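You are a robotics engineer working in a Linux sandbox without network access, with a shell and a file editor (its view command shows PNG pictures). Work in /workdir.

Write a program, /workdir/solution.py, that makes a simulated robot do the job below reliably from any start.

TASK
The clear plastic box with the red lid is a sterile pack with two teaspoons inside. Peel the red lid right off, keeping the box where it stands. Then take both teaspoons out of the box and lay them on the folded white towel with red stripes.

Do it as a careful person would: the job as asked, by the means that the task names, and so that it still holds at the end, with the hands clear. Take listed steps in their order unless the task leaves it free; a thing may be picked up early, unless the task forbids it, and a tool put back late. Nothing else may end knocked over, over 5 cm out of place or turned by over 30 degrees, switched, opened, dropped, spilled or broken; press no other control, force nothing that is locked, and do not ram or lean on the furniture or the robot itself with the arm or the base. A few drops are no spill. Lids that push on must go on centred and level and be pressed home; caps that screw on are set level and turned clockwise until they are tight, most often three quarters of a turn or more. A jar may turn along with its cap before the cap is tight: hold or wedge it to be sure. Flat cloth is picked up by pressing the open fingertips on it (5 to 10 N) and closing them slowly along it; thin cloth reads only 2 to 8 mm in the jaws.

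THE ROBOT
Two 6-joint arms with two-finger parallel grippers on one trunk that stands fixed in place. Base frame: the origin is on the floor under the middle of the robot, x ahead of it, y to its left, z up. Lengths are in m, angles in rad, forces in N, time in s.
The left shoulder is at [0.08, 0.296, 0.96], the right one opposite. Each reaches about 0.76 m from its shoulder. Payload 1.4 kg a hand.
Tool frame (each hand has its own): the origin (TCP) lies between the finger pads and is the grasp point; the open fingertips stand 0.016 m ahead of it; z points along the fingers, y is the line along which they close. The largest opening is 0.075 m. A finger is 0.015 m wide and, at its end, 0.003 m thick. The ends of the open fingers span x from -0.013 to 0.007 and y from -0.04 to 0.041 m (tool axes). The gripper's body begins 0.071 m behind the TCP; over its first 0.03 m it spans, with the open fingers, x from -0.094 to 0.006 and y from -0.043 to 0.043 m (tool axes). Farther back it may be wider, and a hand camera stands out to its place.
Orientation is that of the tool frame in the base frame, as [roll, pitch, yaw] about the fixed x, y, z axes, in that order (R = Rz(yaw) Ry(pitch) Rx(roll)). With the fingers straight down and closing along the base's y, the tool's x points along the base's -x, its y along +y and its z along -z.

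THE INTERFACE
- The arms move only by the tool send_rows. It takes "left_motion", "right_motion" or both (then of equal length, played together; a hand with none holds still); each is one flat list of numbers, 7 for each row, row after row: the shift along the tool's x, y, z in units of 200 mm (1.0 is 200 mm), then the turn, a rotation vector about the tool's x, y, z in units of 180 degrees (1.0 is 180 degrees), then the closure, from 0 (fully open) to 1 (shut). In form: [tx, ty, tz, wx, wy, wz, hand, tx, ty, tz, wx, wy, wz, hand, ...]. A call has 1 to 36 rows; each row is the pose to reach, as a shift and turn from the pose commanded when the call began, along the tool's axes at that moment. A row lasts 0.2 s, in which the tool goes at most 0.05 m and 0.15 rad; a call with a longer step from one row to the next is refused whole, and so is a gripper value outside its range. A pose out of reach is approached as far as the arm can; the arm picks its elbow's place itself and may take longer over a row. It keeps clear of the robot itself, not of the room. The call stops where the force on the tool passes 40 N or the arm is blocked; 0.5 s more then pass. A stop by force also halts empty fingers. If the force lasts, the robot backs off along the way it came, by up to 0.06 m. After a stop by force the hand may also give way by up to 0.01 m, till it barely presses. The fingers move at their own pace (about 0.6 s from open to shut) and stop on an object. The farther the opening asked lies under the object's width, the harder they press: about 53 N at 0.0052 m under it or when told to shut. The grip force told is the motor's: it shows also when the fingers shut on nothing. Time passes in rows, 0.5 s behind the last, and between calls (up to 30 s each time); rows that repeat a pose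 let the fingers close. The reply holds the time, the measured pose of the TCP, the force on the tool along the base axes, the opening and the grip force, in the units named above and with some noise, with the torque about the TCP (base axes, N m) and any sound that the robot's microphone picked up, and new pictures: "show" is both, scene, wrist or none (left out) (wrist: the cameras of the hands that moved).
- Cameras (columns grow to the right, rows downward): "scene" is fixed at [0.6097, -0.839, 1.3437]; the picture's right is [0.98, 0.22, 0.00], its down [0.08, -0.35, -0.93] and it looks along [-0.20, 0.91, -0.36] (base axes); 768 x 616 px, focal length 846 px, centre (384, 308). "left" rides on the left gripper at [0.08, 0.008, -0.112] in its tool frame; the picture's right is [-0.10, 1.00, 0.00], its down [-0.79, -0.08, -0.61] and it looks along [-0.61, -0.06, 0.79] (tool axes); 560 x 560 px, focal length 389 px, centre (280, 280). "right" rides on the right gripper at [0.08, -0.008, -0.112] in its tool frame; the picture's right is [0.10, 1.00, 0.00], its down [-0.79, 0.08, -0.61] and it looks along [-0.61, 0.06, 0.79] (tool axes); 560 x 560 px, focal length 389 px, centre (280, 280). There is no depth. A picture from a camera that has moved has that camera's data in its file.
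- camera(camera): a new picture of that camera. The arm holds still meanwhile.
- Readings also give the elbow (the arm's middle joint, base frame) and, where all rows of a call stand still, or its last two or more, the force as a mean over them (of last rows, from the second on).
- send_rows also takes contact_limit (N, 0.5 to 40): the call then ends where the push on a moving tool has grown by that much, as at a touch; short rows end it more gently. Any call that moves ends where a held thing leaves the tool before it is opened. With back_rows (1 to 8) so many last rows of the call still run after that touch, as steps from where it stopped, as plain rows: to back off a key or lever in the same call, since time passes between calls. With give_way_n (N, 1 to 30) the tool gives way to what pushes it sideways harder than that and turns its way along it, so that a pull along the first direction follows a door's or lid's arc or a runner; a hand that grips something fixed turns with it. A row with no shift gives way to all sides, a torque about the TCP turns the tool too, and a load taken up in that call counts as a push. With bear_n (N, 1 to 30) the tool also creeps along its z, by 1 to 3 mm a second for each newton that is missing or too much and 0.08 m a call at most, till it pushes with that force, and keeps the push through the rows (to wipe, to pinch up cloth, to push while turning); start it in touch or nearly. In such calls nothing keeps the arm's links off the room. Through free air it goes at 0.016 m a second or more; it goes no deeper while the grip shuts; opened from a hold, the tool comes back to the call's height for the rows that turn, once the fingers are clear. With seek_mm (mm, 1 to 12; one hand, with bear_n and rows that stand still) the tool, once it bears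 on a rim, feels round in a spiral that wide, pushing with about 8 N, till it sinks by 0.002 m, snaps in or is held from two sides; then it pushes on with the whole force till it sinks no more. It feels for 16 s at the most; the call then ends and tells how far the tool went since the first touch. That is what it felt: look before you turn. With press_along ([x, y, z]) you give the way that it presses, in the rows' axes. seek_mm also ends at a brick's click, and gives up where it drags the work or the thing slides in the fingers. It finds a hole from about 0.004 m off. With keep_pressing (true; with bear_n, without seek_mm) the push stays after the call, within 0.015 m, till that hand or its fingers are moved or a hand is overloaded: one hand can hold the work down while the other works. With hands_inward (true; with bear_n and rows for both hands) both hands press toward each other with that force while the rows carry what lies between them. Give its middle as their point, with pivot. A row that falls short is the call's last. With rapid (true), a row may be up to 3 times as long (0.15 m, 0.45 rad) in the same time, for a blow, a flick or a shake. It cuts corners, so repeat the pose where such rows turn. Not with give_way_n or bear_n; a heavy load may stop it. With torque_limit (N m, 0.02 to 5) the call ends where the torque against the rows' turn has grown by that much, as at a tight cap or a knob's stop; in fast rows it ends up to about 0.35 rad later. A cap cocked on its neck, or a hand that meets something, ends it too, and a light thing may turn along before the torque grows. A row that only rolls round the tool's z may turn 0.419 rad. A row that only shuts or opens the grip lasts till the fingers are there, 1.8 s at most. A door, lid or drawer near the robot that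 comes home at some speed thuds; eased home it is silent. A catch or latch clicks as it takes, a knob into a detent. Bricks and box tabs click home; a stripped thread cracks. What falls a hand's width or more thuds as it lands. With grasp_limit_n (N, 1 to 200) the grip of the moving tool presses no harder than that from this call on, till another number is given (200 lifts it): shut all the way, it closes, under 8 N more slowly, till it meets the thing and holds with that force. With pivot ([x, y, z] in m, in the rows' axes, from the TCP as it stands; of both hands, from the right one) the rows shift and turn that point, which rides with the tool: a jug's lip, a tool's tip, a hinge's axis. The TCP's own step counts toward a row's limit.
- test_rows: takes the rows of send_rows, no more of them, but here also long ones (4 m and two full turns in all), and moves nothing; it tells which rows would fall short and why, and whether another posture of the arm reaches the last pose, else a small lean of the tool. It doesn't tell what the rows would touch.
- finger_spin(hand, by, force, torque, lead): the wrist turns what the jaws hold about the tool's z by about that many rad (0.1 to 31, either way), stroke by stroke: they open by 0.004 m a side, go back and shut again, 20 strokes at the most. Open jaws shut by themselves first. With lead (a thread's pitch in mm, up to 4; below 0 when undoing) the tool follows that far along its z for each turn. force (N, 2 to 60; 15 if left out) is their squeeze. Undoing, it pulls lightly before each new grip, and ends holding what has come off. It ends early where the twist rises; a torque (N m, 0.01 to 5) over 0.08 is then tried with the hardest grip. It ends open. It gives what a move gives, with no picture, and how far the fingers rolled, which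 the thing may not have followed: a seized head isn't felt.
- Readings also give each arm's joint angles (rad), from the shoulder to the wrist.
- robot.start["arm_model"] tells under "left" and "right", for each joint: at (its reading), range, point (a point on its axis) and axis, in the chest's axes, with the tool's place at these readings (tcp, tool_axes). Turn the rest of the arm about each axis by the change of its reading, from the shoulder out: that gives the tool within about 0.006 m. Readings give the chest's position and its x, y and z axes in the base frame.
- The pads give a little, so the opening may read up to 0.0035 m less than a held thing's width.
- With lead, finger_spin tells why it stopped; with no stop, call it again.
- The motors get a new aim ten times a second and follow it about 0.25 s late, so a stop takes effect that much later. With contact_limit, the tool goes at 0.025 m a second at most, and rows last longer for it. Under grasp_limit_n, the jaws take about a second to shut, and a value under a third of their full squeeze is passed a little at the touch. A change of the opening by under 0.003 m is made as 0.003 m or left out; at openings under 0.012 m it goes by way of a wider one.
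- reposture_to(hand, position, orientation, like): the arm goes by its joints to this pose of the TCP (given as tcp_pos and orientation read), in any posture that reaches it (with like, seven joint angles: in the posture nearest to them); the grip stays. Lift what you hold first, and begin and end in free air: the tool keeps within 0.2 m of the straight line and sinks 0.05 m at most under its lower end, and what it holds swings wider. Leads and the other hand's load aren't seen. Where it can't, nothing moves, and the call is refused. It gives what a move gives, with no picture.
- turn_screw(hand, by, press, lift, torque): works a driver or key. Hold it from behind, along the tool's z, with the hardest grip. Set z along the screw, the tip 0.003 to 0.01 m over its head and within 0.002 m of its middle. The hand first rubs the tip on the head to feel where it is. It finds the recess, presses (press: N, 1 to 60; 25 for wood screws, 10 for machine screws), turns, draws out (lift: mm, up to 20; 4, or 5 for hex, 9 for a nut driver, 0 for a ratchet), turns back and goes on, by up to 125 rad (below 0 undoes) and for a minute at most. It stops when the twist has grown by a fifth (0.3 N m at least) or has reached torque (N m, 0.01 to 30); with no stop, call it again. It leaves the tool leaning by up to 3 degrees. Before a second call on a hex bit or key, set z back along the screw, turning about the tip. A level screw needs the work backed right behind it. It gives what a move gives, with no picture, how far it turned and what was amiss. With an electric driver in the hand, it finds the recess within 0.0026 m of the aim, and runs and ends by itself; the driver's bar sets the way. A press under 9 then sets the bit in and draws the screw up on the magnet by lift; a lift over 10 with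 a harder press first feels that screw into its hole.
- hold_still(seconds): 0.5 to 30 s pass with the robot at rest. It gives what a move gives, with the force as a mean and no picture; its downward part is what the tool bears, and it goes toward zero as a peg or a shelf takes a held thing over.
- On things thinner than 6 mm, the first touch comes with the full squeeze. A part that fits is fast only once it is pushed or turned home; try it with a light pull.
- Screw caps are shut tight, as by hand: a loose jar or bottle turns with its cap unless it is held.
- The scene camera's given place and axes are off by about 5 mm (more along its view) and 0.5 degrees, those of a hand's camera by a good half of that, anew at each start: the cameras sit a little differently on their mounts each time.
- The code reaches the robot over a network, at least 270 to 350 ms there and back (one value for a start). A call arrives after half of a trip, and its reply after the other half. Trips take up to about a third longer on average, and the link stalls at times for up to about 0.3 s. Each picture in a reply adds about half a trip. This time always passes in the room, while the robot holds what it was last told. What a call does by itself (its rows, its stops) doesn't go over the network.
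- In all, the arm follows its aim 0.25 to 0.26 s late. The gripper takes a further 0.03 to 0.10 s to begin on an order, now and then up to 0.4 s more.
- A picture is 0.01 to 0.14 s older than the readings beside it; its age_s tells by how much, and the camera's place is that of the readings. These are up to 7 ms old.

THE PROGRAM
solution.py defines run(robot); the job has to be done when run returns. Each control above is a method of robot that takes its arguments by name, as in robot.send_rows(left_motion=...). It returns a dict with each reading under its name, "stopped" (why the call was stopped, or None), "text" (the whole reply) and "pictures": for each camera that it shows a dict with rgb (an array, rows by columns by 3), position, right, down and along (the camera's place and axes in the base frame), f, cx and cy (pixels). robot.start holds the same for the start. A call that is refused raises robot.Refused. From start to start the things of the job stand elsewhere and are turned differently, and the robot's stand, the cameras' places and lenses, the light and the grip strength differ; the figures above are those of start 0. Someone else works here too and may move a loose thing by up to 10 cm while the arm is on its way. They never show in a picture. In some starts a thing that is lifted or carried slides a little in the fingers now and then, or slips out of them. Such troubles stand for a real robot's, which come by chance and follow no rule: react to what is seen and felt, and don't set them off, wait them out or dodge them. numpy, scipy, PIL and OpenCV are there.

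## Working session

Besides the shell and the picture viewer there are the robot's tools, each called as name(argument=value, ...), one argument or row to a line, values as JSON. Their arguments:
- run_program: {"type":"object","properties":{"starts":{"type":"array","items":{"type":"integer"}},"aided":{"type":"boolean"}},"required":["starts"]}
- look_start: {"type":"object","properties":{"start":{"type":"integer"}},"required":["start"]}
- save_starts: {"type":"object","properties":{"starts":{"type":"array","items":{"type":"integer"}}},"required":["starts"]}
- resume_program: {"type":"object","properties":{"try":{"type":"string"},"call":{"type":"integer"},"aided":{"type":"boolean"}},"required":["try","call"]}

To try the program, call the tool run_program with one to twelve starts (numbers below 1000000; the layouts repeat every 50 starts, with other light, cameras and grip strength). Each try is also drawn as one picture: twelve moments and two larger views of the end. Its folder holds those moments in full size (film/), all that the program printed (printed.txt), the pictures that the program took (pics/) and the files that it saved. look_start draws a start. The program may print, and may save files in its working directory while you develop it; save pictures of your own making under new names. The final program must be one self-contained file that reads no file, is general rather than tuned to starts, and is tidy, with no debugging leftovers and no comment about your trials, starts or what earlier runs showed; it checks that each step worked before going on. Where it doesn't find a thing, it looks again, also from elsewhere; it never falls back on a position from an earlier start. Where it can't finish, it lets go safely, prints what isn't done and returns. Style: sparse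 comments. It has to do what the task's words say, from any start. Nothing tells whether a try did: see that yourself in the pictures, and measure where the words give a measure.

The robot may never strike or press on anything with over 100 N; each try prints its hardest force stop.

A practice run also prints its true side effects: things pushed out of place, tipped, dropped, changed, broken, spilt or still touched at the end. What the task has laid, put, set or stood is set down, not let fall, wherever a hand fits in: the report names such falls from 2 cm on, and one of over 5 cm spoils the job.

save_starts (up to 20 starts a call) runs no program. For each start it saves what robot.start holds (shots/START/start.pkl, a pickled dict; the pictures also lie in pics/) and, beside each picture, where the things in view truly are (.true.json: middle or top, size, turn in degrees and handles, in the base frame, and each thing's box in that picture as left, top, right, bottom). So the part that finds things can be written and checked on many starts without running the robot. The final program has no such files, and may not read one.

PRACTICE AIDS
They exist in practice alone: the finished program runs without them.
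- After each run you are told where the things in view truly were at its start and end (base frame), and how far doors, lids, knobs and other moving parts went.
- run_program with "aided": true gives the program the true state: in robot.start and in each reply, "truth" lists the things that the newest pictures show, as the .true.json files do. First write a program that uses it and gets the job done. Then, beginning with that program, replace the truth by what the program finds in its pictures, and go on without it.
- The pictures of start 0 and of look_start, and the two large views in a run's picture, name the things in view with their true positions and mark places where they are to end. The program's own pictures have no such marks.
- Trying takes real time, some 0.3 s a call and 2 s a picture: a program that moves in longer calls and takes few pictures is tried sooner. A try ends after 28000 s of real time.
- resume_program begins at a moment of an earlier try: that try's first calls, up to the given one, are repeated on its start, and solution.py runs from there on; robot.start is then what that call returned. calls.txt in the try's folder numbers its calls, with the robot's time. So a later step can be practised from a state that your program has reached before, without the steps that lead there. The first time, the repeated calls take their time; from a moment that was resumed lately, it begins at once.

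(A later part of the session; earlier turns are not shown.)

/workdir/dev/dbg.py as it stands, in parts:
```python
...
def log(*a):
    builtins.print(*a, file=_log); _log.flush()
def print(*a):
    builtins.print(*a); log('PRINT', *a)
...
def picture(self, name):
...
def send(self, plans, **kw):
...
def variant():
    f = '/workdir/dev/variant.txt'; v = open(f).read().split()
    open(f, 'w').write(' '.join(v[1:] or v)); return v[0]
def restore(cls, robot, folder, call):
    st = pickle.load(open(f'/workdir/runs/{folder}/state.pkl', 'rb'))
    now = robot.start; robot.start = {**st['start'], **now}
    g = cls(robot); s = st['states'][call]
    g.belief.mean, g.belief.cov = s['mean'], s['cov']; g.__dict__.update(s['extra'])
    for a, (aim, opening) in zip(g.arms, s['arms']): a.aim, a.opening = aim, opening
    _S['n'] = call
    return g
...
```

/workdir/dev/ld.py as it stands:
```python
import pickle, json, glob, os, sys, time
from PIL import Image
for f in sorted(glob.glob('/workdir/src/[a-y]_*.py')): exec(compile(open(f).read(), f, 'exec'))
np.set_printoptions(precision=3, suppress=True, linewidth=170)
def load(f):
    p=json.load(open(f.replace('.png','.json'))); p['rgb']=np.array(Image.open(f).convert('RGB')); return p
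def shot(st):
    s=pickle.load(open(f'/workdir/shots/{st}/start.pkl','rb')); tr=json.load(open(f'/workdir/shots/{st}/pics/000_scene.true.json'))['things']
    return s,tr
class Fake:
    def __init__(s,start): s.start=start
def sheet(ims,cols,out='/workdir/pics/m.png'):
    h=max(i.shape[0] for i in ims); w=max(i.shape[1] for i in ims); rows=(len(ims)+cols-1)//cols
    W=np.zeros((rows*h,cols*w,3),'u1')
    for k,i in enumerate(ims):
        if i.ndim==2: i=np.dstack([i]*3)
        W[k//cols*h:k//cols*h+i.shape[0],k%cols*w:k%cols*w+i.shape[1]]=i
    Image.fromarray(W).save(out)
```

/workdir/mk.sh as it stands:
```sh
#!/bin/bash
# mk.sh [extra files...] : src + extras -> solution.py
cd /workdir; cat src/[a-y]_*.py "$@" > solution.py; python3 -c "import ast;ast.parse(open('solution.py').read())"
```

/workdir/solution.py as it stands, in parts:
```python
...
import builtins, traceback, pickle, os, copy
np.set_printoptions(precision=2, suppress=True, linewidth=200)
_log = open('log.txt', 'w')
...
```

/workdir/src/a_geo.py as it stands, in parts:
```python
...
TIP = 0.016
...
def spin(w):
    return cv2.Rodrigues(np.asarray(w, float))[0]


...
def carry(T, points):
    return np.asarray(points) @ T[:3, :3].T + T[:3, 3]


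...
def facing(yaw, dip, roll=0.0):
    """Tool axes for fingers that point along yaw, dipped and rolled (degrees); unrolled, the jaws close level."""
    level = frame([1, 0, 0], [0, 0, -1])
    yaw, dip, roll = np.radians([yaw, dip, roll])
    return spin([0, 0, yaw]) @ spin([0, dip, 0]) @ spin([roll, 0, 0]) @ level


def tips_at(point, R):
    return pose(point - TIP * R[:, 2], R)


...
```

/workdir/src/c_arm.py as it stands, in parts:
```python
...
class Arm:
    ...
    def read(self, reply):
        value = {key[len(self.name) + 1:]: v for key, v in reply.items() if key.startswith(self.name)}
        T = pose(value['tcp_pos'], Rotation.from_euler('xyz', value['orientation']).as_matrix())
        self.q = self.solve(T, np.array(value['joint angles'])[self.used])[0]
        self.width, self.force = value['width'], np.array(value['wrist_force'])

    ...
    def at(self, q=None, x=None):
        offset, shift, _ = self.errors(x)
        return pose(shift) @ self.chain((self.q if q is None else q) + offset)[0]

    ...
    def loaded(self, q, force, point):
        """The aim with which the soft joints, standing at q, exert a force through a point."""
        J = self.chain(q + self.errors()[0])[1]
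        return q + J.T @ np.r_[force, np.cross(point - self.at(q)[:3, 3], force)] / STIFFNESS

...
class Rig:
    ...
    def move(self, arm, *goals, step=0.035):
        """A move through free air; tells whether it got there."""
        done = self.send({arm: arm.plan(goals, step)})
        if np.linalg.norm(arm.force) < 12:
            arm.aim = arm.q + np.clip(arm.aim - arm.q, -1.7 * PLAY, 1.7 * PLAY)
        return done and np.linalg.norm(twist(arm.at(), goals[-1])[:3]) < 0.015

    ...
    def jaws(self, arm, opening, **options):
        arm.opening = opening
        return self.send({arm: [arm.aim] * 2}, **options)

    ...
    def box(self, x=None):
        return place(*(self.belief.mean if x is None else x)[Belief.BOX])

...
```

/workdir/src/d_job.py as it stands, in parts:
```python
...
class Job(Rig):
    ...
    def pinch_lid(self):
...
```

```bash
cd /workdir && cat > lg.sh <<'E'
#!/bin/bash
# lg.sh rundir [n] [width]
sed 's/teaspoon[^;]*\(; \|$\)//g; s/towel[^;]*\(; \|$\)//; s/ off=.*//' $1/log.txt | grep -v 'T: *$' | sed 's/\(\.[0-9]\)[0-9]\([] ]\)/\1\2/g' | tr -s ' ' | tail -${2:-30} | cut -c1-${3:-150}
E
sed -i 's/precision=2,/precision=1,/' dev/dbg.py; sed 's/teaspoon[^;]*\(; \|$\)//g; s/towel[^;]*\(; \|$\)//; s/ off=.*//' $(ls -d runs/027*)/log.txt | grep -v 'T: *$' | tr -s ' ' | cut -c1-150 | tail -42
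```

```text
#22 [32.2] run/jaws L tip=[-48.32 4.46 7.89] dip=3 lead=[ 0.34 1.27 -1.01] F=[-2.6 -0.2 -0.1] w=69.8 g=9 
 T: box [0.501, 0.13, 0.93] y0 t0; lid [0.501, 0.13, 0.959] y0 t0
 see_lid right True share=0.84 chi=1.9 box=[497.15 130.2 ] 0.5
#24 [34.3] pinch/move R tip=[ 18.69 -69.33 71.58] dip=15 lead=[ 0.13 -3.57 -5.74] F=[-6.6 -2.5 0.7] w=45.0 g=0 
 see_lid right True share=0.61 chi=13.2 box=[498.16 130.15] 0.1
#26 [37.0] pinch/move R tip=[ 21.26 -41.75 60.56] dip=15 lead=[ 0.2 1.99 -3.99] F=[-5.8 -2.3 0.3] w=45.0 g=0 
#27 [38.2] pinch/settle R tip=[ 21.76 -41.19 59.37] dip=15 lead=[-2.16 -0.51 0.96] F=[4.5 0.9 0.8] w=45.0 g=0 
#28 [39.4] pinch/settle R tip=[ 20.31 -43.15 55.67] dip=15 lead=[-1.95 -1.54 3.6 ] F=[ 0. 0. -0.4] w=45.0 g=0 
#29 [40.6] pinch/settle R tip=[ 21.13 -41.43 59.6 ] dip=15 lead=[-2.45 0.13 5.33] F=[-2. -0.8 -0.7] w=45.0 g=0 
#30 [41.8] pinch/settle R tip=[ 21.87 -43.03 59.1 ] dip=15 lead=[-3.28 -1.48 3.16] F=[4.7 1.1 0.5] w=45.0 g=0 
#31 [43.2] pinch/jaws R tip=[ 20.92 -42.92 59.52] dip=15 lead=[-2.38 -1.58 2.75] F=[-1.9 -1.2 -0.3] w=16.4 g=51 
#32 [44.4] run/run R tip=[ 19.29 -41.2 59.73] dip=15 lead=[-11.03 3.35 2.74] F=[-5.1 -3. 0.1] w=16.4 g=51 
 T: box [0.501, 0.129, 0.93] y0 t0
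 n 2 [ 0.01 -0. 0.01 0.01 -0.04 0.02] [0.12, -0.11, -0.13] L 0.0697 [-2.2 -0.1 -0.4]
#34 [46.0] run/run R tip=[ 19.12 -40.76 60.31] dip=15 lead=[-17.1 5.26 3.8 ] F=[-1.2 -1.5 0.7] w=16.4 g=51 
 T: box [0.501, 0.13, 0.931] y0 t0; lid [0.501, 0.13, 0.96] y0 t0
 n 3 [ 0.02 -0.01 0.01 0.03 -0.06 0.02] [0.03, -0.2, -0.1] L 0.0697 [-1.9 -0.8 0.9]
#36 [47.6] run/run R tip=[ 18.69 -40.45 60.81] dip=15 lead=[-22.9 7.16 4.92] F=[5. 0.2 0.1] w=16.4 g=50 
 n 4 [ 0.02 -0.01 0.01 0.03 -0.07 0.03] [0.03, -0.17, -0.09] L 0.0697 [-1.8 0.9 0.1]
#38 [49.2] run/run R tip=[ 18.2 -40.23 61.15] dip=14 lead=[-28.58 9.02 6.3 ] F=[ 0.2 -2.3 -0.5] w=16.4 g=51 
 n 5 [ 0.03 -0.01 0.01 0.04 -0.09 0.03] [0.05, -0.34, -0.18] L 0.0697 [-1.9 0.7 0.1]
#40 [50.8] run/run R tip=[ 17.5 -39.76 62.45] dip=14 lead=[-34.06 10.52 6.82] F=[ 2.1 -3.1 -1.8] w=16.3 g=50 
 T: box [0.501, 0.13, 0.931] y0 t1; lid [0.5, 0.13, 0.96] y0 t1
 n 6 [ 0.03 -0.01 0.01 0.06 -0.11 0.03] [0.07, -0.35, -0.19] L 0.0697 [-2.8 1.2 0.5]
#42 [52.4] run/run R tip=[ 16.22 -38.91 63.93] dip=14 lead=[-38.98 11.51 7.19] F=[10. -1.2 -1.4] w=16.2 g=51 
 T: box [0.5, 0.13, 0.932] y-1 t2; lid [0.5, 0.13, 0.961] y-1 t2
 n 7 [ 0.04 -0.01 0.01 0.07 -0.12 0.04] [-0.03, -0.43, -0.22] L 0.0697 [-2.5 1.2 0.3]
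#44 [54.0] run/run R tip=[ 14.46 -38.96 65.41] dip=14 lead=[-43.42 13.28 7.6 ] F=[ 2.3 -3.3 -2.5] w=16.1 g=52 
 T: box [0.499, 0.129, 0.933] y-2 t3; lid [0.499, 0.131, 0.962] y-2 t3
 n 8 [ 0.05 -0.01 0.02 0.07 -0.13 0.04] [-0.04, -0.47, -0.21] L 0.0698 [-2.6 1. -0.3]
#46 [56.1] run/run R tip=[ 11.79 -38.5 68.39] dip=13 lead=[-47. 14.45 6.72] F=[ 4.2 -3.7 -1.4] w=15.9 g=51 
 T: box [0.498, 0.129, 0.934] y-3 t5; lid [0.498, 0.131, 0.963] y-3 t5
 n 9 [ 0.05 -0.01 0.02 0.08 -0.14 0.04] [0.0, -0.46, -0.21] L 0.0706 [-3.8 1.7 0.7]
#48 [57.8] run/run R tip=[ 9.43 -37.41 70.84] dip=13 lead=[-50.77 14.85 6.32] F=[ 9.3 -3. -1.8] w=15.9 g=51 
 T: box [0.497, 0.129, 0.935] y-4 t6; lid [0.497, 0.132, 0.964] y-4 t6
 n 10 [ 0.06 -0.01 0.02 0.09 -0.14 0.05] [-0.11, -0.56, -0.23] L 0.0709 [-2.8 2.6 0.6]
#50 [59.4] run/run R tip=[ 8.32 -37.04 72.18] dip=13 lead=[-55.61 15.84 7.1 ] F=[15.9 -1.5 -1.7] w=15.9 g=50 
 T: box [0.497, 0.129, 0.935] y-4 t7; lid [0.496, 0.132, 0.964] y-4 t7
 n 11 [ 0.06 -0.01 0.02 0.11 -0.16 0.05] [-0.19, -0.61, -0.07] L 0.0709 [-5.7 3.3 5.7]
#52 [61.5] run/run R tip=[ 6.13 -36.22 73.89] dip=12 lead=[-59.42 16.28 7.6 ] F=[10.8 -2.5 -1. ] w=15.8 g=51 
 T: box [0.496, 0.129, 0.936] y-5 t8; lid [0.495, 0.133, 0.965] y-5 t8
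 n 12 [ 0.07 -0.01 0.02 0.13 -0.17 0.04] [-0.05, -0.66, -0.25] L 0.0717 [-4.4 2.5 0.8]
```

```bash
cd /workdir && grep -n "pinch_lid/jaws" runs/024_start3/log.txt | cut -c1-60; cat > dev/x8.py <<'E'


def run(robot):
    job = restore(Job, robot, '024_start3', int(open('/workdir/dev/variant.txt').read())); left, right = job.arms
    point = carry(job.box(), [-0.045, -0.02, 0.008]); q, ql = right.q, left.q
    for n, p in [(n, 0) for n in (2, 4, 5, 6, 7, 8, 9)] + [(9, p) for p in (1, 2, 3, 4, 5)]:
        F = np.array([0, -n, p])
        ok = job.send({right: list(np.linspace(right.aim, right.loaded(q, F, point), 3)[1:]), left: list(np.linspace(left.aim, left.loaded(ql, -F * 0.9, point), 3)[1:])})
        log('   n', n, p, (right.aim - right.q) * 100, job.reply['right_moment'], 'L', (left.aim - left.q) * 100, job.reply['left_moment'])
        if job.popped or not ok: break
    builtins.print('n', n, p, job.popped, left.width, right.width)
E
grep "pinch_lid/jaws" runs/024_start3/log.txt | sed 's/#\([0-9]*\).*/\1/' > dev/variant.txt; ./mk.sh dev/x8.py dev/dbg.py; cat dev/variant.txt
```

```text
34:#29 [40.6] pinch_lid/jaws R tip=[-43.8 -43.4  59.1] dip=1
29
```

resume_program(
  try="024_start3",
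  call=29,
  aided=true,
)

```text
start 3: the program ran to its end; ended at 56 s after 12 calls; force stops 0; side effects: food box is still touched; food box/cap is still touched; picture: runs/028_start3/film.png
truly, at the start (base frame, m): food box middle [0.55, 0.13, 0.93], turned 0.0 degrees; teaspoon middle [0.55, 0.142, 0.912], turned 1.0 degrees; folded tea towel middle [0.472, -0.194, 0.908], turned -26.0 degrees; teaspoon middle [0.55, 0.118, 0.911], turned 1.0 degrees; lid middle [0.55, 0.13, 0.959], turned 0.0 degrees; teaspoon middle [0.562, 0.375, 0.719], turned 0.0 degrees; cutlery drawer middle [0.623, 0.406, 0.726], slid to 0.0 (shut 0.0, open 0.42); turner middle [0.67, 0.233, 0.718], turned 0.0 degrees; cutlery tray middle [0.64, 0.49, 0.733], turned -90.0 degrees; wooden spoon middle [0.67, 0.295, 0.716], turned 0.0 degrees; mug middle [0.72, 0.315, 0.947], turned -150.0 degrees; crockery cupboard door middle [0.427, -0.182, 0.475], turned to 0.0 degrees (shut 0.0, open 100.0)
truly, at the end (base frame, m): food box middle [0.561, 0.128, 0.932], turned -1.0 degrees; teaspoon middle [0.561, 0.141, 0.913], turned -1.0 degrees; folded tea towel middle [0.472, -0.194, 0.908], turned -26.0 degrees; teaspoon middle [0.56, 0.116, 0.912], turned 0.0 degrees; lid middle [0.561, 0.127, 0.966], turned -1.0 degrees; mug middle [0.73, 0.19, 0.947], turned 160.0 degrees; turner middle [0.67, 0.233, 0.718], turned 0.0 degrees; mug middle [0.72, 0.315, 0.947], turned -150.0 degrees; serving spoon middle [0.67, 0.171, 0.719], turned 0.0 degrees; teaspoon middle [0.562, 0.375, 0.719], turned 0.0 degrees; wooden spoon middle [0.67, 0.295, 0.716], turned 0.0 degrees; cutlery drawer middle [0.623, 0.406, 0.726], slid to 0.0 (shut 0.0, open 0.42); dish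 cloth middle [0.835, -0.035, 0.906], its own corners [[0.742, -0.178, 0.903], [0.748, -0.178, 0.909], [0.78, 0.122, 0.909], [0.777, 0.121, 0.903]], 52% lying open; cutlery tray middle [0.64, 0.49, 0.733], turned -90.0 degrees; side plate middle [0.77, 0.485, 0.91], turned -90.0 degrees
truly, parts that move: cutlery drawer slides from 0 (shut) to 420 (open) mm: 0 at the start, 0 to 0 on the way, 0 at the end; crockery cupboard door turns from 0 (shut) to 100 (open) degrees: 0 at the start, 0 to 0 on the way, 0 at the end
n 9 5 True 0.0583 0.0162
```

```bash
cd /workdir && cat > lg.sh <<'E'
#!/bin/bash
sed 's/teaspoon[^;]*\(; \|$\)//g; s/towel[^;]*\(; \|$\)//; s/ off=.*//' $1/log.txt | grep -v 'T: *$' | tr -s ' ' | tail -${2:-30} | cut -c1-${3:-150}
E
./lg.sh runs/028_start3 50
```

```text
#30 [41.8] run/run R tip=[-43. -45. 59.1] dip=15 lead=[ 3. -4.2 -3.1] F=[-3. 1.2 -0.7] w=16.9 g=58 
#30 [41.8] run/run L tip=[-45.8 7.2 8.1] dip=3 lead=[ 2. 7.4 -1.7] F=[-0.2 -1.6 -0.7] w=67.0 g=54 
 T: box [0.552, 0.131, 0.93] y-1 t0; lid [0.552, 0.131, 0.959] y-1 t0
 n 2 0 [-0.8 0.2 0.1 1. 0.6 -0.1] [0.2, -0.05, -0.05] L [-0.7 0. 0.1 0.5 2.5 -0.7] [-0.07, 0.02, -0.06]
#31 [43.0] run/run R tip=[-42.2 -45.4 58.5] dip=15 lead=[ 5.9 -9.4 -5.3] F=[-5.4 0.9 1.3] w=16.9 g=58 
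#31 [43.0] run/run L tip=[-45.7 8. 8.1] dip=3 lead=[ 4.3 16.6 -3.4] F=[ 1. -3.9 0.1] w=67.0 g=53 
 T: lid [0.552, 0.131, 0.959] y0 t0
 n 4 0 [-1.8 0.1 0.4 2.2 1. -0.6] [0.16, -0.05, 0.0] L [-1.6 0.3 0.3 0.5 5.4 -1.3] [0.04, 0.09, -0.06]
#32 [44.2] run/run R tip=[-42. -45.6 58.6] dip=15 lead=[ 7.5 -12. -6.9] F=[-0.4 4.3 0.9] w=16.9 g=58 
#32 [44.2] run/run L tip=[-45.6 8.3 8. ] dip=3 lead=[ 5.3 21.3 -4.1] F=[ 0.5 -4.3 -0.4] w=67.0 g=54 
 T: box [0.552, 0.131, 0.93] y0 t0
 n 5 0 [-2.4 0.1 0.6 2.7 1.3 -0.7] [0.3, 0.02, 0.06] L [-2.1 0.1 0.4 0.9 6.8 -1.7] [-0.01, 0.04, -0.02]
#33 [45.4] run/run R tip=[-41.7 -45.8 58.7] dip=15 lead=[ 9. -14.7 -8.4] F=[1.4 4.7 0. ] w=16.9 g=58 
#33 [45.4] run/run L tip=[-45.3 8.4 8. ] dip=3 lead=[ 6.1 26.2 -5. ] F=[-0.1 -5.5 0.7] w=67.0 g=53 
 T: lid [0.552, 0.131, 0.96] y0 t0
 n 6 0 [-2.9 0.1 0.7 3.2 1.6 -1. ] [0.31, 0.06, 0.05] L [-2.6 0.1 0.6 1.1 8.4 -2. ] [0.03, 0.1, -0.01]
#34 [46.5] run/run R tip=[-41.5 -46.1 58.5] dip=15 lead=[ 10.6 -17.3 -9.7] F=[-0.5 6.8 0.5] w=16.9 g=58 
#34 [46.5] run/run L tip=[-45.2 8.7 7.9] dip=3 lead=[ 6.9 30.9 -5.7] F=[-0.1 -4.7 1.7] w=67.0 g=53 
 n 7 0 [-3.4 0.2 1. 3.2 1.7 -0.5] [0.36, -0.04, 0.05] L [-3.1 0.1 0.7 1.2 9.8 -2.3] [0.02, 0.17, 0.01]
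#35 [47.7] run/run R tip=[-41.2 -46.3 58.4] dip=15 lead=[ 12. -19.9 -11. ] F=[-3.8 4.8 0.3] w=16.9 g=59 
#35 [47.7] run/run L tip=[-45. 8.9 7.8] dip=3 lead=[ 7.6 35.7 -6.4] F=[-0.2 -5.4 -0.4] w=67.0 g=53 
 n 8 0 [-3.9 0.1 1.3 3.6 2.1 -0.8] [0.35, -0.03, -0.01] L [-3.6 0.1 0.8 1.4 11.1 -2.7] [0.07, 0.08, -0.23]
#36 [48.9] run/run R tip=[-41. -46.6 58.4] dip=15 lead=[ 13.5 -22.5 -12.4] F=[1.9 8.7 0.6] w=16.9 g=58 
#36 [48.9] run/run L tip=[-44.9 9.4 7.9] dip=3 lead=[ 8.3 40.3 -7.3] F=[ 0.2 -7.6 -1.1] w=67.0 g=52 
 n 9 0 [-4.4 0.2 1. 4.9 2.3 -1.3] [0.29, 0.02, 0.01] L [-4. 0.2 0.9 1.4 12.8 -2.9] [0.03, -0.02, -0.04]
#37 [50.1] run/run R tip=[-41. -46.6 58.6] dip=15 lead=[ 14.1 -21.6 -4.9] F=[-3.5 7.2 0.2] w=16.6 g=58 
#37 [50.1] run/run L tip=[-45.2 9.2 7.3] dip=4 lead=[ 5.5 41.5 -16. ] F=[-0.6 -6.6 3.4] w=67.0 g=52 
 n 9 1 [-4.4 -0.5 0.8 3.3 1.6 -0.5] [0.35, -0.07, 0.05] L [-4.1 0.8 1.3 3.6 12.5 -3.1] [0.07, 0.11, -0.16]
#38 [51.3] run/run R tip=[-40.9 -46.5 59.1] dip=15 lead=[ 14.5 -20.9 2.2] F=[ 0.4 7.2 -1.2] w=16.6 g=58 
#38 [51.3] run/run L tip=[-45.3 9.2 7.1] dip=4 lead=[ 2.4 42.5 -24.9] F=[-0.6 -6. 3.6] w=66.6 g=51 
 n 9 2 [-4.4 -1.1 0.2 2. 0.5 -0.2] [0.28, -0.04, 0.12] L [-4. 1.2 1.7 6. 13. -3.2] [0.04, 0.09, -0.19]
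#39 [52.5] run/run R tip=[-40.4 -46.8 59.9] dip=15 lead=[ 14.4 -19.8 9.1] F=[ 1.4 7.8 -1.5] w=16.6 g=58 
#39 [52.5] run/run L tip=[-45.7 9.3 6.5] dip=4 lead=[ -0.8 43.6 -33.3] F=[-0.3 -6.4 0.5] w=65.9 g=46 
 T: box [0.553, 0.131, 0.93] y0 t0; lid [0.553, 0.131, 0.959] y0 t0
 n 9 3 [-4.3 -1.6 -0.4 0.9 -0.5 0.2] [0.25, -0.02, 0.1] L [-4.1 1.7 1.9 8.4 12.7 -3.3] [-0.04, -0.06, -0.14]
#40 [53.7] run/run R tip=[-40.3 -46.9 60.1] dip=15 lead=[ 14.5 -19. 16.5] F=[-1.6 8.2 -3.4] w=16.6 g=59 
#40 [53.7] run/run L tip=[-46. 9.4 5.8] dip=4 lead=[ -4.2 44.7 -41.5] F=[-0.8 -6.4 3.3] w=65.5 g=55 
 n 9 4 [-4.3 -2.2 -0.8 -0.5 -1.3 0.8] [0.22, -0.05, 0.13] L [-4. 2.2 2.3 10.7 13. -3.5] [-0.06, -0.05, -0.19]
#41 [55.8] run/run R tip=[-34.7 -49. 66.6] dip=14 lead=[0. 0. 0.] F=[-1. 0.3 -0.2] w=16.2 g=58 stopped in row 2 (left hand): the held thing left the t
#41 [55.8] run/run L tip=[-47. 8.8 4.5] dip=4 lead=[0. 0. 0.] F=[ 0.7 -0.1 0.7] w=58.3 g=6 stopped in row 2 (left hand): the held thing left the tool;
 heard: pop
 T: box [0.561, 0.128, 0.932] y-1 t2; lid [0.561, 0.127, 0.966] y-1 t2
 n 9 5 [0. 0. 0. 0. 0. 0.] [0.03, -0.03, -0.08] L [0. 0. 0. 0. 0. 0.] [-0.08, -0.05, -0.05]
```

```bash
cd /workdir && cat > dev/x7.py <<'E'


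def hp(job, yaw, dip, depth, up=0.0, roll=0.0):
    ahead = facing(yaw, 0)[:, 2]
    return job.box() @ tips_at(np.array([-0.049, 0.0055, 0.005 + up]) + depth * ahead, facing(yaw, dip, roll))

def run(robot):
    job = restore(Job, robot, '025_start2', 19); left, right = job.arms
    job.move(left, hp(job, -20, job.dip, -0.01, 0.001), step=0.006)
    job.move(left, hp(job, -20, job.dip, -0.002), step=0.003)
    job.pinch_lid()
    job.jaws(left, 0.062, grasp_limit_n=6)
    point = carry(job.box(), [-0.06, -0.028, 0.008]); q, ql = right.q, left.q
    for e, p, g in [(3, 0, 0), (7, 0, 0), (7, 0, 20)] + [(7, p, 0) for p in range(2, 9)]:
        if g:
            job.jaws(left, left.width - 0.007, grasp_limit_n=g); continue
        F = job.box()[:3, :3] @ np.array([-e, 0, p])
        plans = {right: list(np.linspace(right.aim, right.loaded(q, F, point), 3)[1:])}
        aim = left.loaded(ql, -F, point)
        if np.abs(aim - ql).max() < 0.18: plans[left] = list(np.linspace(left.aim, aim, 3)[1:])
        ok = job.send(plans)
        log('   e', e, p, (right.aim - right.q) * 100, job.reply['right_moment'], 'L', (left.aim - left.q) * 100)
        if job.popped or not ok: break
    job.picture('right')
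    builtins.print('p', p, job.popped, left.width, right.width)
E
./mk.sh dev/x7.py dev/dbg.py
```

```text
(no output)
```

resume_program(
  try="025_start2",
  call=19,
  aided=true,
)

```text
start 2: the program ran to its end; ended at 51 s after 19 calls; force stops 0; side effects: food box is still touched; food box/cap is still touched; picture: runs/029_start2/film.png
truly, at the start (base frame, m): food box middle [0.5, 0.13, 0.93], turned 0.0 degrees; teaspoon middle [0.5, 0.142, 0.912], turned 1.0 degrees; folded tea towel middle [0.465, -0.166, 0.908], turned 66.0 degrees; teaspoon middle [0.5, 0.118, 0.911], turned 1.0 degrees; cutlery drawer middle [0.573, 0.406, 0.726], slid to 0.0 (shut 0.0, open 0.42); lid middle [0.5, 0.13, 0.959], turned 0.0 degrees; mug middle [0.68, 0.19, 0.947], turned 160.0 degrees
truly, at the end (base frame, m): food box middle [0.5, 0.13, 0.934], turned -2.0 degrees; teaspoon middle [0.502, 0.141, 0.915], turned -1.0 degrees; folded tea towel middle [0.465, -0.166, 0.908], turned 66.0 degrees; teaspoon middle [0.501, 0.116, 0.916], turned -1.0 degrees; lid middle [0.498, 0.131, 0.969], turned -2.0 degrees; mug middle [0.68, 0.19, 0.947], turned 160.0 degrees; mug middle [0.67, 0.315, 0.947], turned -150.0 degrees; dish cloth middle [0.785, -0.035, 0.906], its own corners [[0.692, -0.178, 0.903], [0.698, -0.178, 0.909], [0.73, 0.122, 0.909], [0.727, 0.121, 0.903]], 52% lying open
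truly, parts that move: cutlery drawer slides from 0 (shut) to 420 (open) mm: 0 at the start, 0 to 0 on the way, 0 at the end
p 5 True 0.0692 0.0159
```

```bash
cd /workdir && ./lg.sh runs/029_start2 36
```

```text
 T: box [0.5, 0.13, 0.93] y0 t0; lid [0.5, 0.13, 0.959] y0 t0
#21 [30.6] run/move L tip=[-48.5 4.9 7.8] dip=3 lead=[-0.4 1.1 -4.9] F=[-2. -0.2 2.2] w=75.0 g=0 
 see_lid right True share=0.85 chi=2.8 box=[497. 130.2] 0.5
#23 [32.3] pinch_lid/move R tip=[-50.3 -70.8 67.1] dip=15 lead=[2.2 2.4 0. ] F=[-3.5 -1.6 0.5] w=45.0 g=0 
 see_lid right True share=0.84 chi=1.7 box=[497.1 130.1] 0.6
#25 [34.9] pinch_lid/move R tip=[-43.5 -41.6 59.4] dip=15 lead=[ 0.4 1.8 -2.1] F=[-3.3 -3. 0.8] w=45.0 g=0 
#26 [36.0] pinch_lid/settle R tip=[-43.3 -41.3 61.1] dip=15 lead=[-3.5 -0.7 -0. ] F=[3.2 0.5 0.3] w=45.0 g=0 
#27 [37.2] pinch_lid/settle R tip=[-45.4 -43.8 56.5] dip=15 lead=[-2.7 -1.1 -5.9] F=[0. 0.5 0.3] w=45.0 g=0 
#28 [38.4] pinch_lid/settle R tip=[-44.7 -42. 58.1] dip=15 lead=[0.3 0.9 3.9] F=[-2. -1.7 -0.6] w=45.0 g=0 
#29 [39.8] pinch_lid/jaws R tip=[-43.9 -41.3 60.2] dip=15 lead=[-0.6 0.3 1.9] F=[-0.9 -0.2 -0.1] w=16.4 g=51 
 T: box [0.5, 0.13, 0.931] y0 t1; lid [0.5, 0.131, 0.96] y0 t1
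#30 [41.9] run/jaws L tip=[-48.5 3.5 8. ] dip=3 lead=[ 0.5 1.9 -0.6] F=[-1.7 1.1 -0.9] w=70.7 g=6 
#31 [43.1] run/run R tip=[-44.6 -40.6 60.5] dip=15 lead=[-17.9 2.9 -3.8] F=[ 2.9 -1.1 0.2] w=16.4 g=51 
#31 [43.1] run/run L tip=[-47.8 4.7 7.9] dip=3 lead=[5.7 4.7 7.7] F=[-3.9 1.5 -1.1] w=70.6 g=6 
 e 3 0 [ 1.4 -0. 1.2 3.2 -5.3 1.2] [0.06, -0.12, -0.04] L [-0.5 -0.8 -1. -0.5 2.6 -0.3]
#32 [44.4] run/run R tip=[-46.6 -39.4 61.1] dip=14 lead=[-40.5 4.8 -7.6] F=[ 4.2 -0.7 -0.9] w=16.4 g=51 
#32 [44.4] run/run L tip=[-47.2 5.5 8.2] dip=3 lead=[13. 12.1 17.6] F=[-7.4 1.6 -0.9] w=70.6 g=6 
 e 7 0 [ 3.1 0.2 2.1 8.6 -12.6 2. ] [0.23, -0.39, -0.21] L [-1.4 -0.9 -2.3 -2.9 6.1 -1. ]
#33 [45.6] run/jaws L tip=[-47.2 5.4 8.3] dip=3 lead=[13. 12.2 17.5] F=[-6.5 1.3 -2.7] w=70.1 g=18 
#34 [46.8] run/run R tip=[-46.6 -39.7 62.1] dip=14 lead=[-39.6 6.5 4.1] F=[ 4.4 -1. -0.2] w=16.4 g=51 
#34 [46.8] run/run L tip=[-47.5 5.1 7.6] dip=3 lead=[ 8.5 14.9 -0.4] F=[-7.5 2.8 5.2] w=70.1 g=18 
 T: lid [0.5, 0.13, 0.96] y-1 t1
 e 7 2 [ 3.2 -0.9 1.1 6.1 -14. 3. ] [0.18, -0.4, -0.23] L [-1.5 0.4 -1.4 1.4 6.3 -1.6]
#35 [48.0] run/run R tip=[-46.4 -39.7 62.5] dip=14 lead=[-39.5 7.1 10.1] F=[ 5.6 -0.2 -0.4] w=16.4 g=52 
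#35 [48.0] run/run L tip=[-47.5 5.2 7.2] dip=3 lead=[ 5.7 16.2 -9.3] F=[-8.2 1.2 2.3] w=70.1 g=17 
 T: box [0.5, 0.13, 0.931] y-1 t1
 e 7 3 [ 3.2 -1.4 0.8 4.7 -14.8 3.8] [0.11, -0.4, -0.17] L [-1.4 1. -1. 3.7 6.3 -1.9]
#36 [49.1] run/run R tip=[-46.2 -39.6 62.6] dip=14 lead=[-39.5 7.6 16.3] F=[ 4.4 -0.6 0.2] w=16.3 g=51 
#36 [49.1] run/run L tip=[-47.9 5. 6.7] dip=3 lead=[ 3. 17.9 -17.9] F=[-6.8 2.5 2.1] w=69.8 g=17 
 T: box [0.501, 0.13, 0.931] y-1 t1; lid [0.501, 0.13, 0.96] y-1 t1
 e 7 4 [ 3.2 -2.2 0.5 3.8 -15.3 3.9] [-0.03, -0.39, -0.26] L [-1.5 1.3 -0.7 6.5 6.3 -2.2]
#37 [50.9] run/run R tip=[-49.1 -38.1 72.4] dip=13 lead=[-36.8 6.8 13.3] F=[ 6.7 1.2 -3.5] w=15.9 g=52 
#37 [50.9] run/run L tip=[-47.9 5.3 6.5] dip=3 lead=[ -0.3 19.2 -26.7] F=[-6.6 1. 2.8] w=69.2 g=19 
 heard: pop
 T: box [0.5, 0.13, 0.934] y-2 t4; lid [0.498, 0.131, 0.968] y-2 t3
 e 7 5 [ 3.2 -2.5 0.9 3.8 -12.9 2.2] [-0.08, -0.22, -0.29] L [-1.6 1.9 -0.3 8.7 6.2 -2.1]
```

```bash
cd /workdir && cat > dev/x8.py <<'E'


def run(robot):
    st = pickle.load(open('/workdir/runs/029_start2/state.pkl', 'rb'))
    job = restore(Job, robot, '029_start2', 37); left, right = job.arms
    hold, pinch = [a[0] for a in st['states'][30]['arms']]
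    job.send({left: list(np.linspace(left.aim, hold, 4)[1:]), right: list(np.linspace(right.aim, pinch, 4)[1:])})
    job.jaws(left, left.opening, grasp_limit_n=6)
    job.picture('right')
    T = right.at(); tips, R, axes = carry(T, [0, 0, TIP]), T[:3, :3], job.box()[:3, :3]
    for tilt, out, up in ((5, 0, 0.0), (10, 0, 0.0), (12, 0.001, 0.002), (12, 0.002, 0.004), (12, 0.003, 0.007), (12, 0.004, 0.01), (12, 0.005, 0.014), (12, 0.006, 0.02), (5, 0.008, 0.035)):
        log(tilt, out, up)
        job.move(right, tips_at(tips + axes @ [0, -out, up], spin(axes[:, 0] * np.radians(tilt)) @ R), step=0.004)
    job.picture('right')
E
./mk.sh dev/x8.py dev/dbg.py
```

```text
(no output)
```

resume_program(
  try="029_start2",
  call=37,
  aided=true,
)

```text
start 2: the program ran to its end; ended at 67 s after 13 calls; force stops 0; side effects: food box is still touched; food box/cap is still touched; picture: runs/030_start2/film.png
truly, at the start (base frame, m): food box middle [0.5, 0.13, 0.93], turned 0.0 degrees; teaspoon middle [0.5, 0.142, 0.912], turned 1.0 degrees; folded tea towel middle [0.465, -0.166, 0.908], turned 66.0 degrees; teaspoon middle [0.5, 0.118, 0.911], turned 1.0 degrees; cutlery drawer middle [0.573, 0.406, 0.726], slid to 0.0 (shut 0.0, open 0.42); lid middle [0.5, 0.13, 0.959], turned 0.0 degrees; mug middle [0.68, 0.19, 0.947], turned 160.0 degrees
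truly, at the end (base frame, m): food box middle [0.503, 0.131, 0.932], turned -2.0 degrees; teaspoon middle [0.503, 0.143, 0.912], turned -1.0 degrees; folded tea towel middle [0.465, -0.166, 0.908], turned 66.0 degrees; teaspoon middle [0.502, 0.118, 0.913], turned -1.0 degrees; lid middle [0.498, 0.125, 1.001], turned -2.0 degrees; mug middle [0.68, 0.19, 0.947], turned 160.0 degrees; mug middle [0.67, 0.315, 0.947], turned -150.0 degrees; dish cloth middle [0.785, -0.035, 0.906], its own corners [[0.692, -0.178, 0.903], [0.698, -0.178, 0.909], [0.73, 0.122, 0.909], [0.727, 0.121, 0.903]], 52% lying open; side plate middle [0.72, 0.485, 0.91], turned -90.0 degrees
truly, parts that move: cutlery drawer slides from 0 (shut) to 420 (open) mm: 0 at the start, 0 to 0 on the way, 0 at the end
```

```bash
cd /workdir && ./lg.sh runs/030_start2 40
```

```text
#38 [52.3] run/run L tip=[-48.2 3.7 7.7] dip=3 lead=[ 0.1 1.7 -0.4] F=[ 0.3 0. -0.4] w=68.8 g=17 
#38 [52.3] run/run R tip=[-43.4 -39.8 68.1] dip=14 lead=[-1.3 -1.2 -5.8] F=[-3.8 -2.7 0. ] w=15.9 g=51 
 T: box [0.502, 0.129, 0.932] y-2 t2; lid [0.502, 0.13, 0.965] y-3 t5
#39 [53.5] run/jaws L tip=[-48.3 3.4 7.6] dip=3 lead=[ 0.2 2. -0.3] F=[ 0.3 0.2 -0.2] w=69.2 g=7 
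5 0 0.0
#41 [55.1] run/move R tip=[-42.3 -40.7 68.1] dip=9 lead=[-2.1 -1.4 -5.7] F=[0.5 0.2 1.7] w=15.8 g=51 
 T: box [0.502, 0.13, 0.932] y-2 t2; lid [0.502, 0.131, 0.968] y-2 t1
10 0 0.0
#42 [56.3] run/move R tip=[-42.8 -39.3 68.3] dip=3 lead=[-3.7 -0.8 -5.7] F=[ 0.7 -0.4 2. ] w=15.8 g=51 
 T: box [0.503, 0.131, 0.932] y-2 t2; lid [0.503, 0.131, 0.973] y-2 t4
12 0.001 0.002
#43 [57.5] run/move R tip=[-42.3 -41.1 69.3] dip=2 lead=[-2.1 -2.1 -4.7] F=[-1.2 0.2 2.8] w=15.8 g=51 
 T: lid [0.502, 0.131, 0.974] y-2 t6
12 0.002 0.004
#44 [58.7] run/move R tip=[-42.1 -41.9 68.7] dip=2 lead=[-2.6 -2.4 4.2] F=[ 3.9 2.5 -2.7] w=15.8 g=52 
 T: lid [0.502, 0.13, 0.973] y-3 t6
12 0.003 0.007
#45 [60.1] run/move R tip=[-42. -42.3 69.2] dip=2 lead=[-2.7 -3. 7.2] F=[ 3.1 1.8 -2.6] w=15.8 g=51 
12 0.004 0.01
#46 [61.7] run/move R tip=[-41.6 -43.5 75.9] dip=2 lead=[-3.1 -2.8 3.2] F=[ 3.7 2.9 -2.6] w=15.7 g=52 
 T: lid [0.502, 0.129, 0.979] y-3 t5
12 0.005 0.014
#47 [63.1] run/move R tip=[-42.5 -44.3 80.8] dip=2 lead=[-2.3 -3. 2.3] F=[ 3.7 2.3 -2.3] w=15.7 g=51 
 T: lid [0.502, 0.128, 0.985] y-3 t6
12 0.006 0.02
#48 [64.5] run/move R tip=[-44.7 -45.3 87.4] dip=2 lead=[ 2.6 -1.6 7.2] F=[-0.8 0.4 -2.2] w=15.7 g=51 
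 T: lid [0.498, 0.128, 0.991] y-2 t5
5 0.008 0.035
#49 [66.5] run/move R tip=[-45.1 -48.1 102.5] dip=9 lead=[ 4.7 -0.6 7. ] F=[-0.6 -0.6 -2.8] w=15.7 g=51 
 T: lid [0.498, 0.125, 1.001] y-2 t2
 T: box [0.503, 0.131, 0.932] y-2 t2
```

```bash
cd /workdir && sed -n '/spoon\/jaws/,$p' runs/025_start13/log.txt | sed 's/towel[^;]*\(; \|$\)//; s/lid \[[^;]*\(; \|$\)//; s/teaspoon/sp/g' | grep -v 'T: *$' | tr -s ' ' | cut -c1-200 | head -48
```

```text
#59 [92.9] spoon/jaws L tip=[ 12.9 -11.6 8.8] dip=52 lead=[-1.7 1.1 -7.8] F=[-2.4 0.6 0.9] w=5.0 g=23 
 T: box [0.554, 0.128, 0.93] y0 t0; sp [0.554, 0.141, 0.913] y2 t43; sp [0.554, 0.121, 0.911] y0 t2
w 0.005
#60 [94.7] spoon/move L tip=[ 9.4 -12. 23.5] dip=53 lead=[ 2.8 -1.2 13.3] F=[-0.5 1.7 -1.9] w=5.0 g=16 
 T: box [0.552, 0.128, 0.93] y0 t0; sp [0.552, 0.141, 0.912] y2 t40; sp [0.551, 0.122, 0.922] y0 t6
#61 [96.8] spoon/move L tip=[ 10.7 -10.7 77.4] dip=53 lead=[ 2. -0.3 5.4] F=[-2.5 0.1 -2.3] w=5.0 g=16 
 T: box [0.551, 0.128, 0.93] y-1 t0; sp [0.551, 0.141, 0.912] y2 t39; sp [0.552, 0.121, 0.976] y0 t6; 
#63 [99.5] spoon/move L tip=[ -18.4 -120.4 92.3] dip=52 lead=[0. 0. 0.] F=[ 0.9 -1.2 0.5] w=0.0 g=44 stopped in row 4 (left hand): the held thing left the tool; the commanded pose is now the 
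 T: sp [0.551, 0.141, 0.912] y1 t38; sp [0.489, 0.055, 0.907] y18 t5

#65 [102.5] spoon/move L tip=[ 10.4 -200.5 53.6] dip=49 lead=[-3.2 -2. -6.4] F=[ 6.4 -4.4 1.8] w=0.0 g=44 
#66 [105.0] spoon/move L tip=[ 11.3 -201.1 22.8] dip=50 lead=[-2.9 0. -8.3] F=[-10.2 7.6 -2. ] w=0.0 g=44 
#67 [106.4] spoon/jaws L tip=[ 10.9 -202.3 23.2] dip=50 lead=[-2.6 1.2 -8.7] F=[ 0.3 -0.3 2.4] w=18.0 g=0 
#68 [108.0] spoon/move L tip=[ 0.6 -192.6 46.5] dip=52 lead=[ 1.1 -0.1 11. ] F=[-0.3 -0.4 -0.3] w=18.0 g=0 
#69 [109.7] spoon/move L tip=[ -29. -148.5 118.4] dip=54 lead=[ 1.9 1. -1.1] F=[-5.4 4.5 -1.9] w=18.0 g=0 
#73 [113.4] look_from/move L tip=[-52.2 0.6 134.7] dip=62 lead=[-2.5 3.5 2.1] F=[ 4.1 -1.7 2.1] w=74.7 g=0 
#75 [115.5] spoon/move L tip=[11.9 12.6 81.5] dip=52 lead=[ 1.1 2.7 -8.1] F=[-1.3 -0.2 0.8] w=17.7 g=0 
#77 [117.9] spoon/move L tip=[11.4 10. 30.9] dip=53 lead=[-0.4 1.2 1.6] F=[ 1.2 -0.1 0.2] w=17.7 g=0 
#79 [120.2] spoon/move L tip=[13.8 10.3 10.5] dip=52 lead=[-1.9 2.8 -2.1] F=[ 5. -3.2 1.8] w=17.7 g=0 
 T: box [0.551, 0.129, 0.93] y-1 t0; sp [0.551, 0.142, 0.911] y-1 t9
#81 [123.4] spoon/jaws L tip=[13.5 10. 9.8] dip=52 lead=[-1.6 3.1 -1.4] F=[-1.7 0.4 0.6] w=4.7 g=24 
 T: box [0.551, 0.13, 0.93] y-1 t0; sp [0.551, 0.141, 0.911] y0 t13
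w 0.0047
#82 [125.3] spoon/move L tip=[12.2 11.6 26.7] dip=53 lead=[ 0.8 1.2 10.4] F=[-0.2 -0.2 -3.1] w=4.7 g=23 
 T: box [0.55, 0.13, 0.93] y-1 t0; sp [0.55, 0.143, 0.928] y1 t14
#83 [127.1] spoon/move L tip=[11.6 12.3 86.5] dip=53 lead=[ 1.3 1. -3.3] F=[-8.7 5.2 -4.3] w=4.7 g=23 
 T: sp [0.55, 0.144, 0.988] y1 t14
#85 [129.8] spoon/move L tip=[ -9.3 -140.2 92. ] dip=53 lead=[-0.8 -1. -4.4] F=[ 0.6 -0.7 0.5] w=4.7 g=24 
 T: sp [0.534, 0.002, 0.993] y-34 t7
 T: sp [0.489, 0.055, 0.907] y18 t5

#87 [132.5] spoon/move L tip=[ 35.9 -169.8 48.8] dip=49 lead=[-0.5 -2.3 -1.9] F=[-4.4 3.2 -1. ] w=4.7 g=24 
 T: sp [0.577, -0.026, 0.948] y-34 t8
#88 [134.7] spoon/move L tip=[ 39.1 -172.4 23.9] dip=50 lead=[-3.4 -0.1 -9.5] F=[-10.1 6.4 -2.1] w=4.7 g=22 
 T: sp [0.581, -0.028, 0.924] y-34 t5; 
#89 [137.0] spoon/jaws L tip=[ 40.3 -171.9 29.2] dip=50 lead=[ -4.5 -0.6 -14.8] F=[-4.7 3.1 -0.4] w=17.7 g=0 
#90 [138.7] spoon/move L tip=[ 28.8 -168.1 48.3] dip=51 lead=[-2.9 -0.2 6.1] F=[ 0.9 0.6 -1.3] w=17.7 g=0 
#91 [140.3] spoon/move L tip=[ -23.6 -152.9 129.7] dip=51 lead=[-2.2 -0.9 -2.4] F=[1.6 0.8 0.7] w=17.7 g=0 
```

```bash
cd /workdir && cat > dev/v4.py <<'E'
exec(open('dev/ld.py').read())
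ims=[]
for r,idx in (('025_start13',None),):
    st=pickle.load(open(f'runs/{r}/state.pkl','rb'))
    for k,p in enumerate(st['pics']): print(k,p['n'],p['name'],p['why'],end=' | ')
P=pickle.load(open('runs/025_start13/state.pkl','rb'))['pics']; Q=pickle.load(open('runs/024_start9/state.pkl','rb'))['pics']
sel=[P[13],P[14],P[16],P[17],P[19],P[27],Q[13],Q[18],Q[28]]
sheet([cv2.resize(p['pic']['rgb'],(460,460),interpolation=cv2.INTER_AREA) for p in sel],3)
E
python3 dev/v4.py
```

```text
0 2 left survey | 1 3 right survey | 2 5 right look_from | 3 7 right look_from | 4 9 right look_from | 5 11 right look_from | 6 13 right look_from | 7 15 left look_from | 8 17 left look_from | 9 24 right pinch_lid | 10 26 right pinch_lid | 11 38 right first_half | 12 47 right first_half | 13 52 left look_from | 14 54 left spoon | 15 56 left spoon | 16 58 left spoon | 17 62 left spoon | 18 64 left spoon | 19 70 left spoon | 20 71 right spoon | 21 72 scene spoon | 22 74 left look_from | 23 76 left spoon | 24 78 left spoon | 25 80 left spoon | 26 84 left spoon | 27 86 left spoon | 28 92 left spoon | 29 93 right spoon | 30 94 scene spoon | 
```

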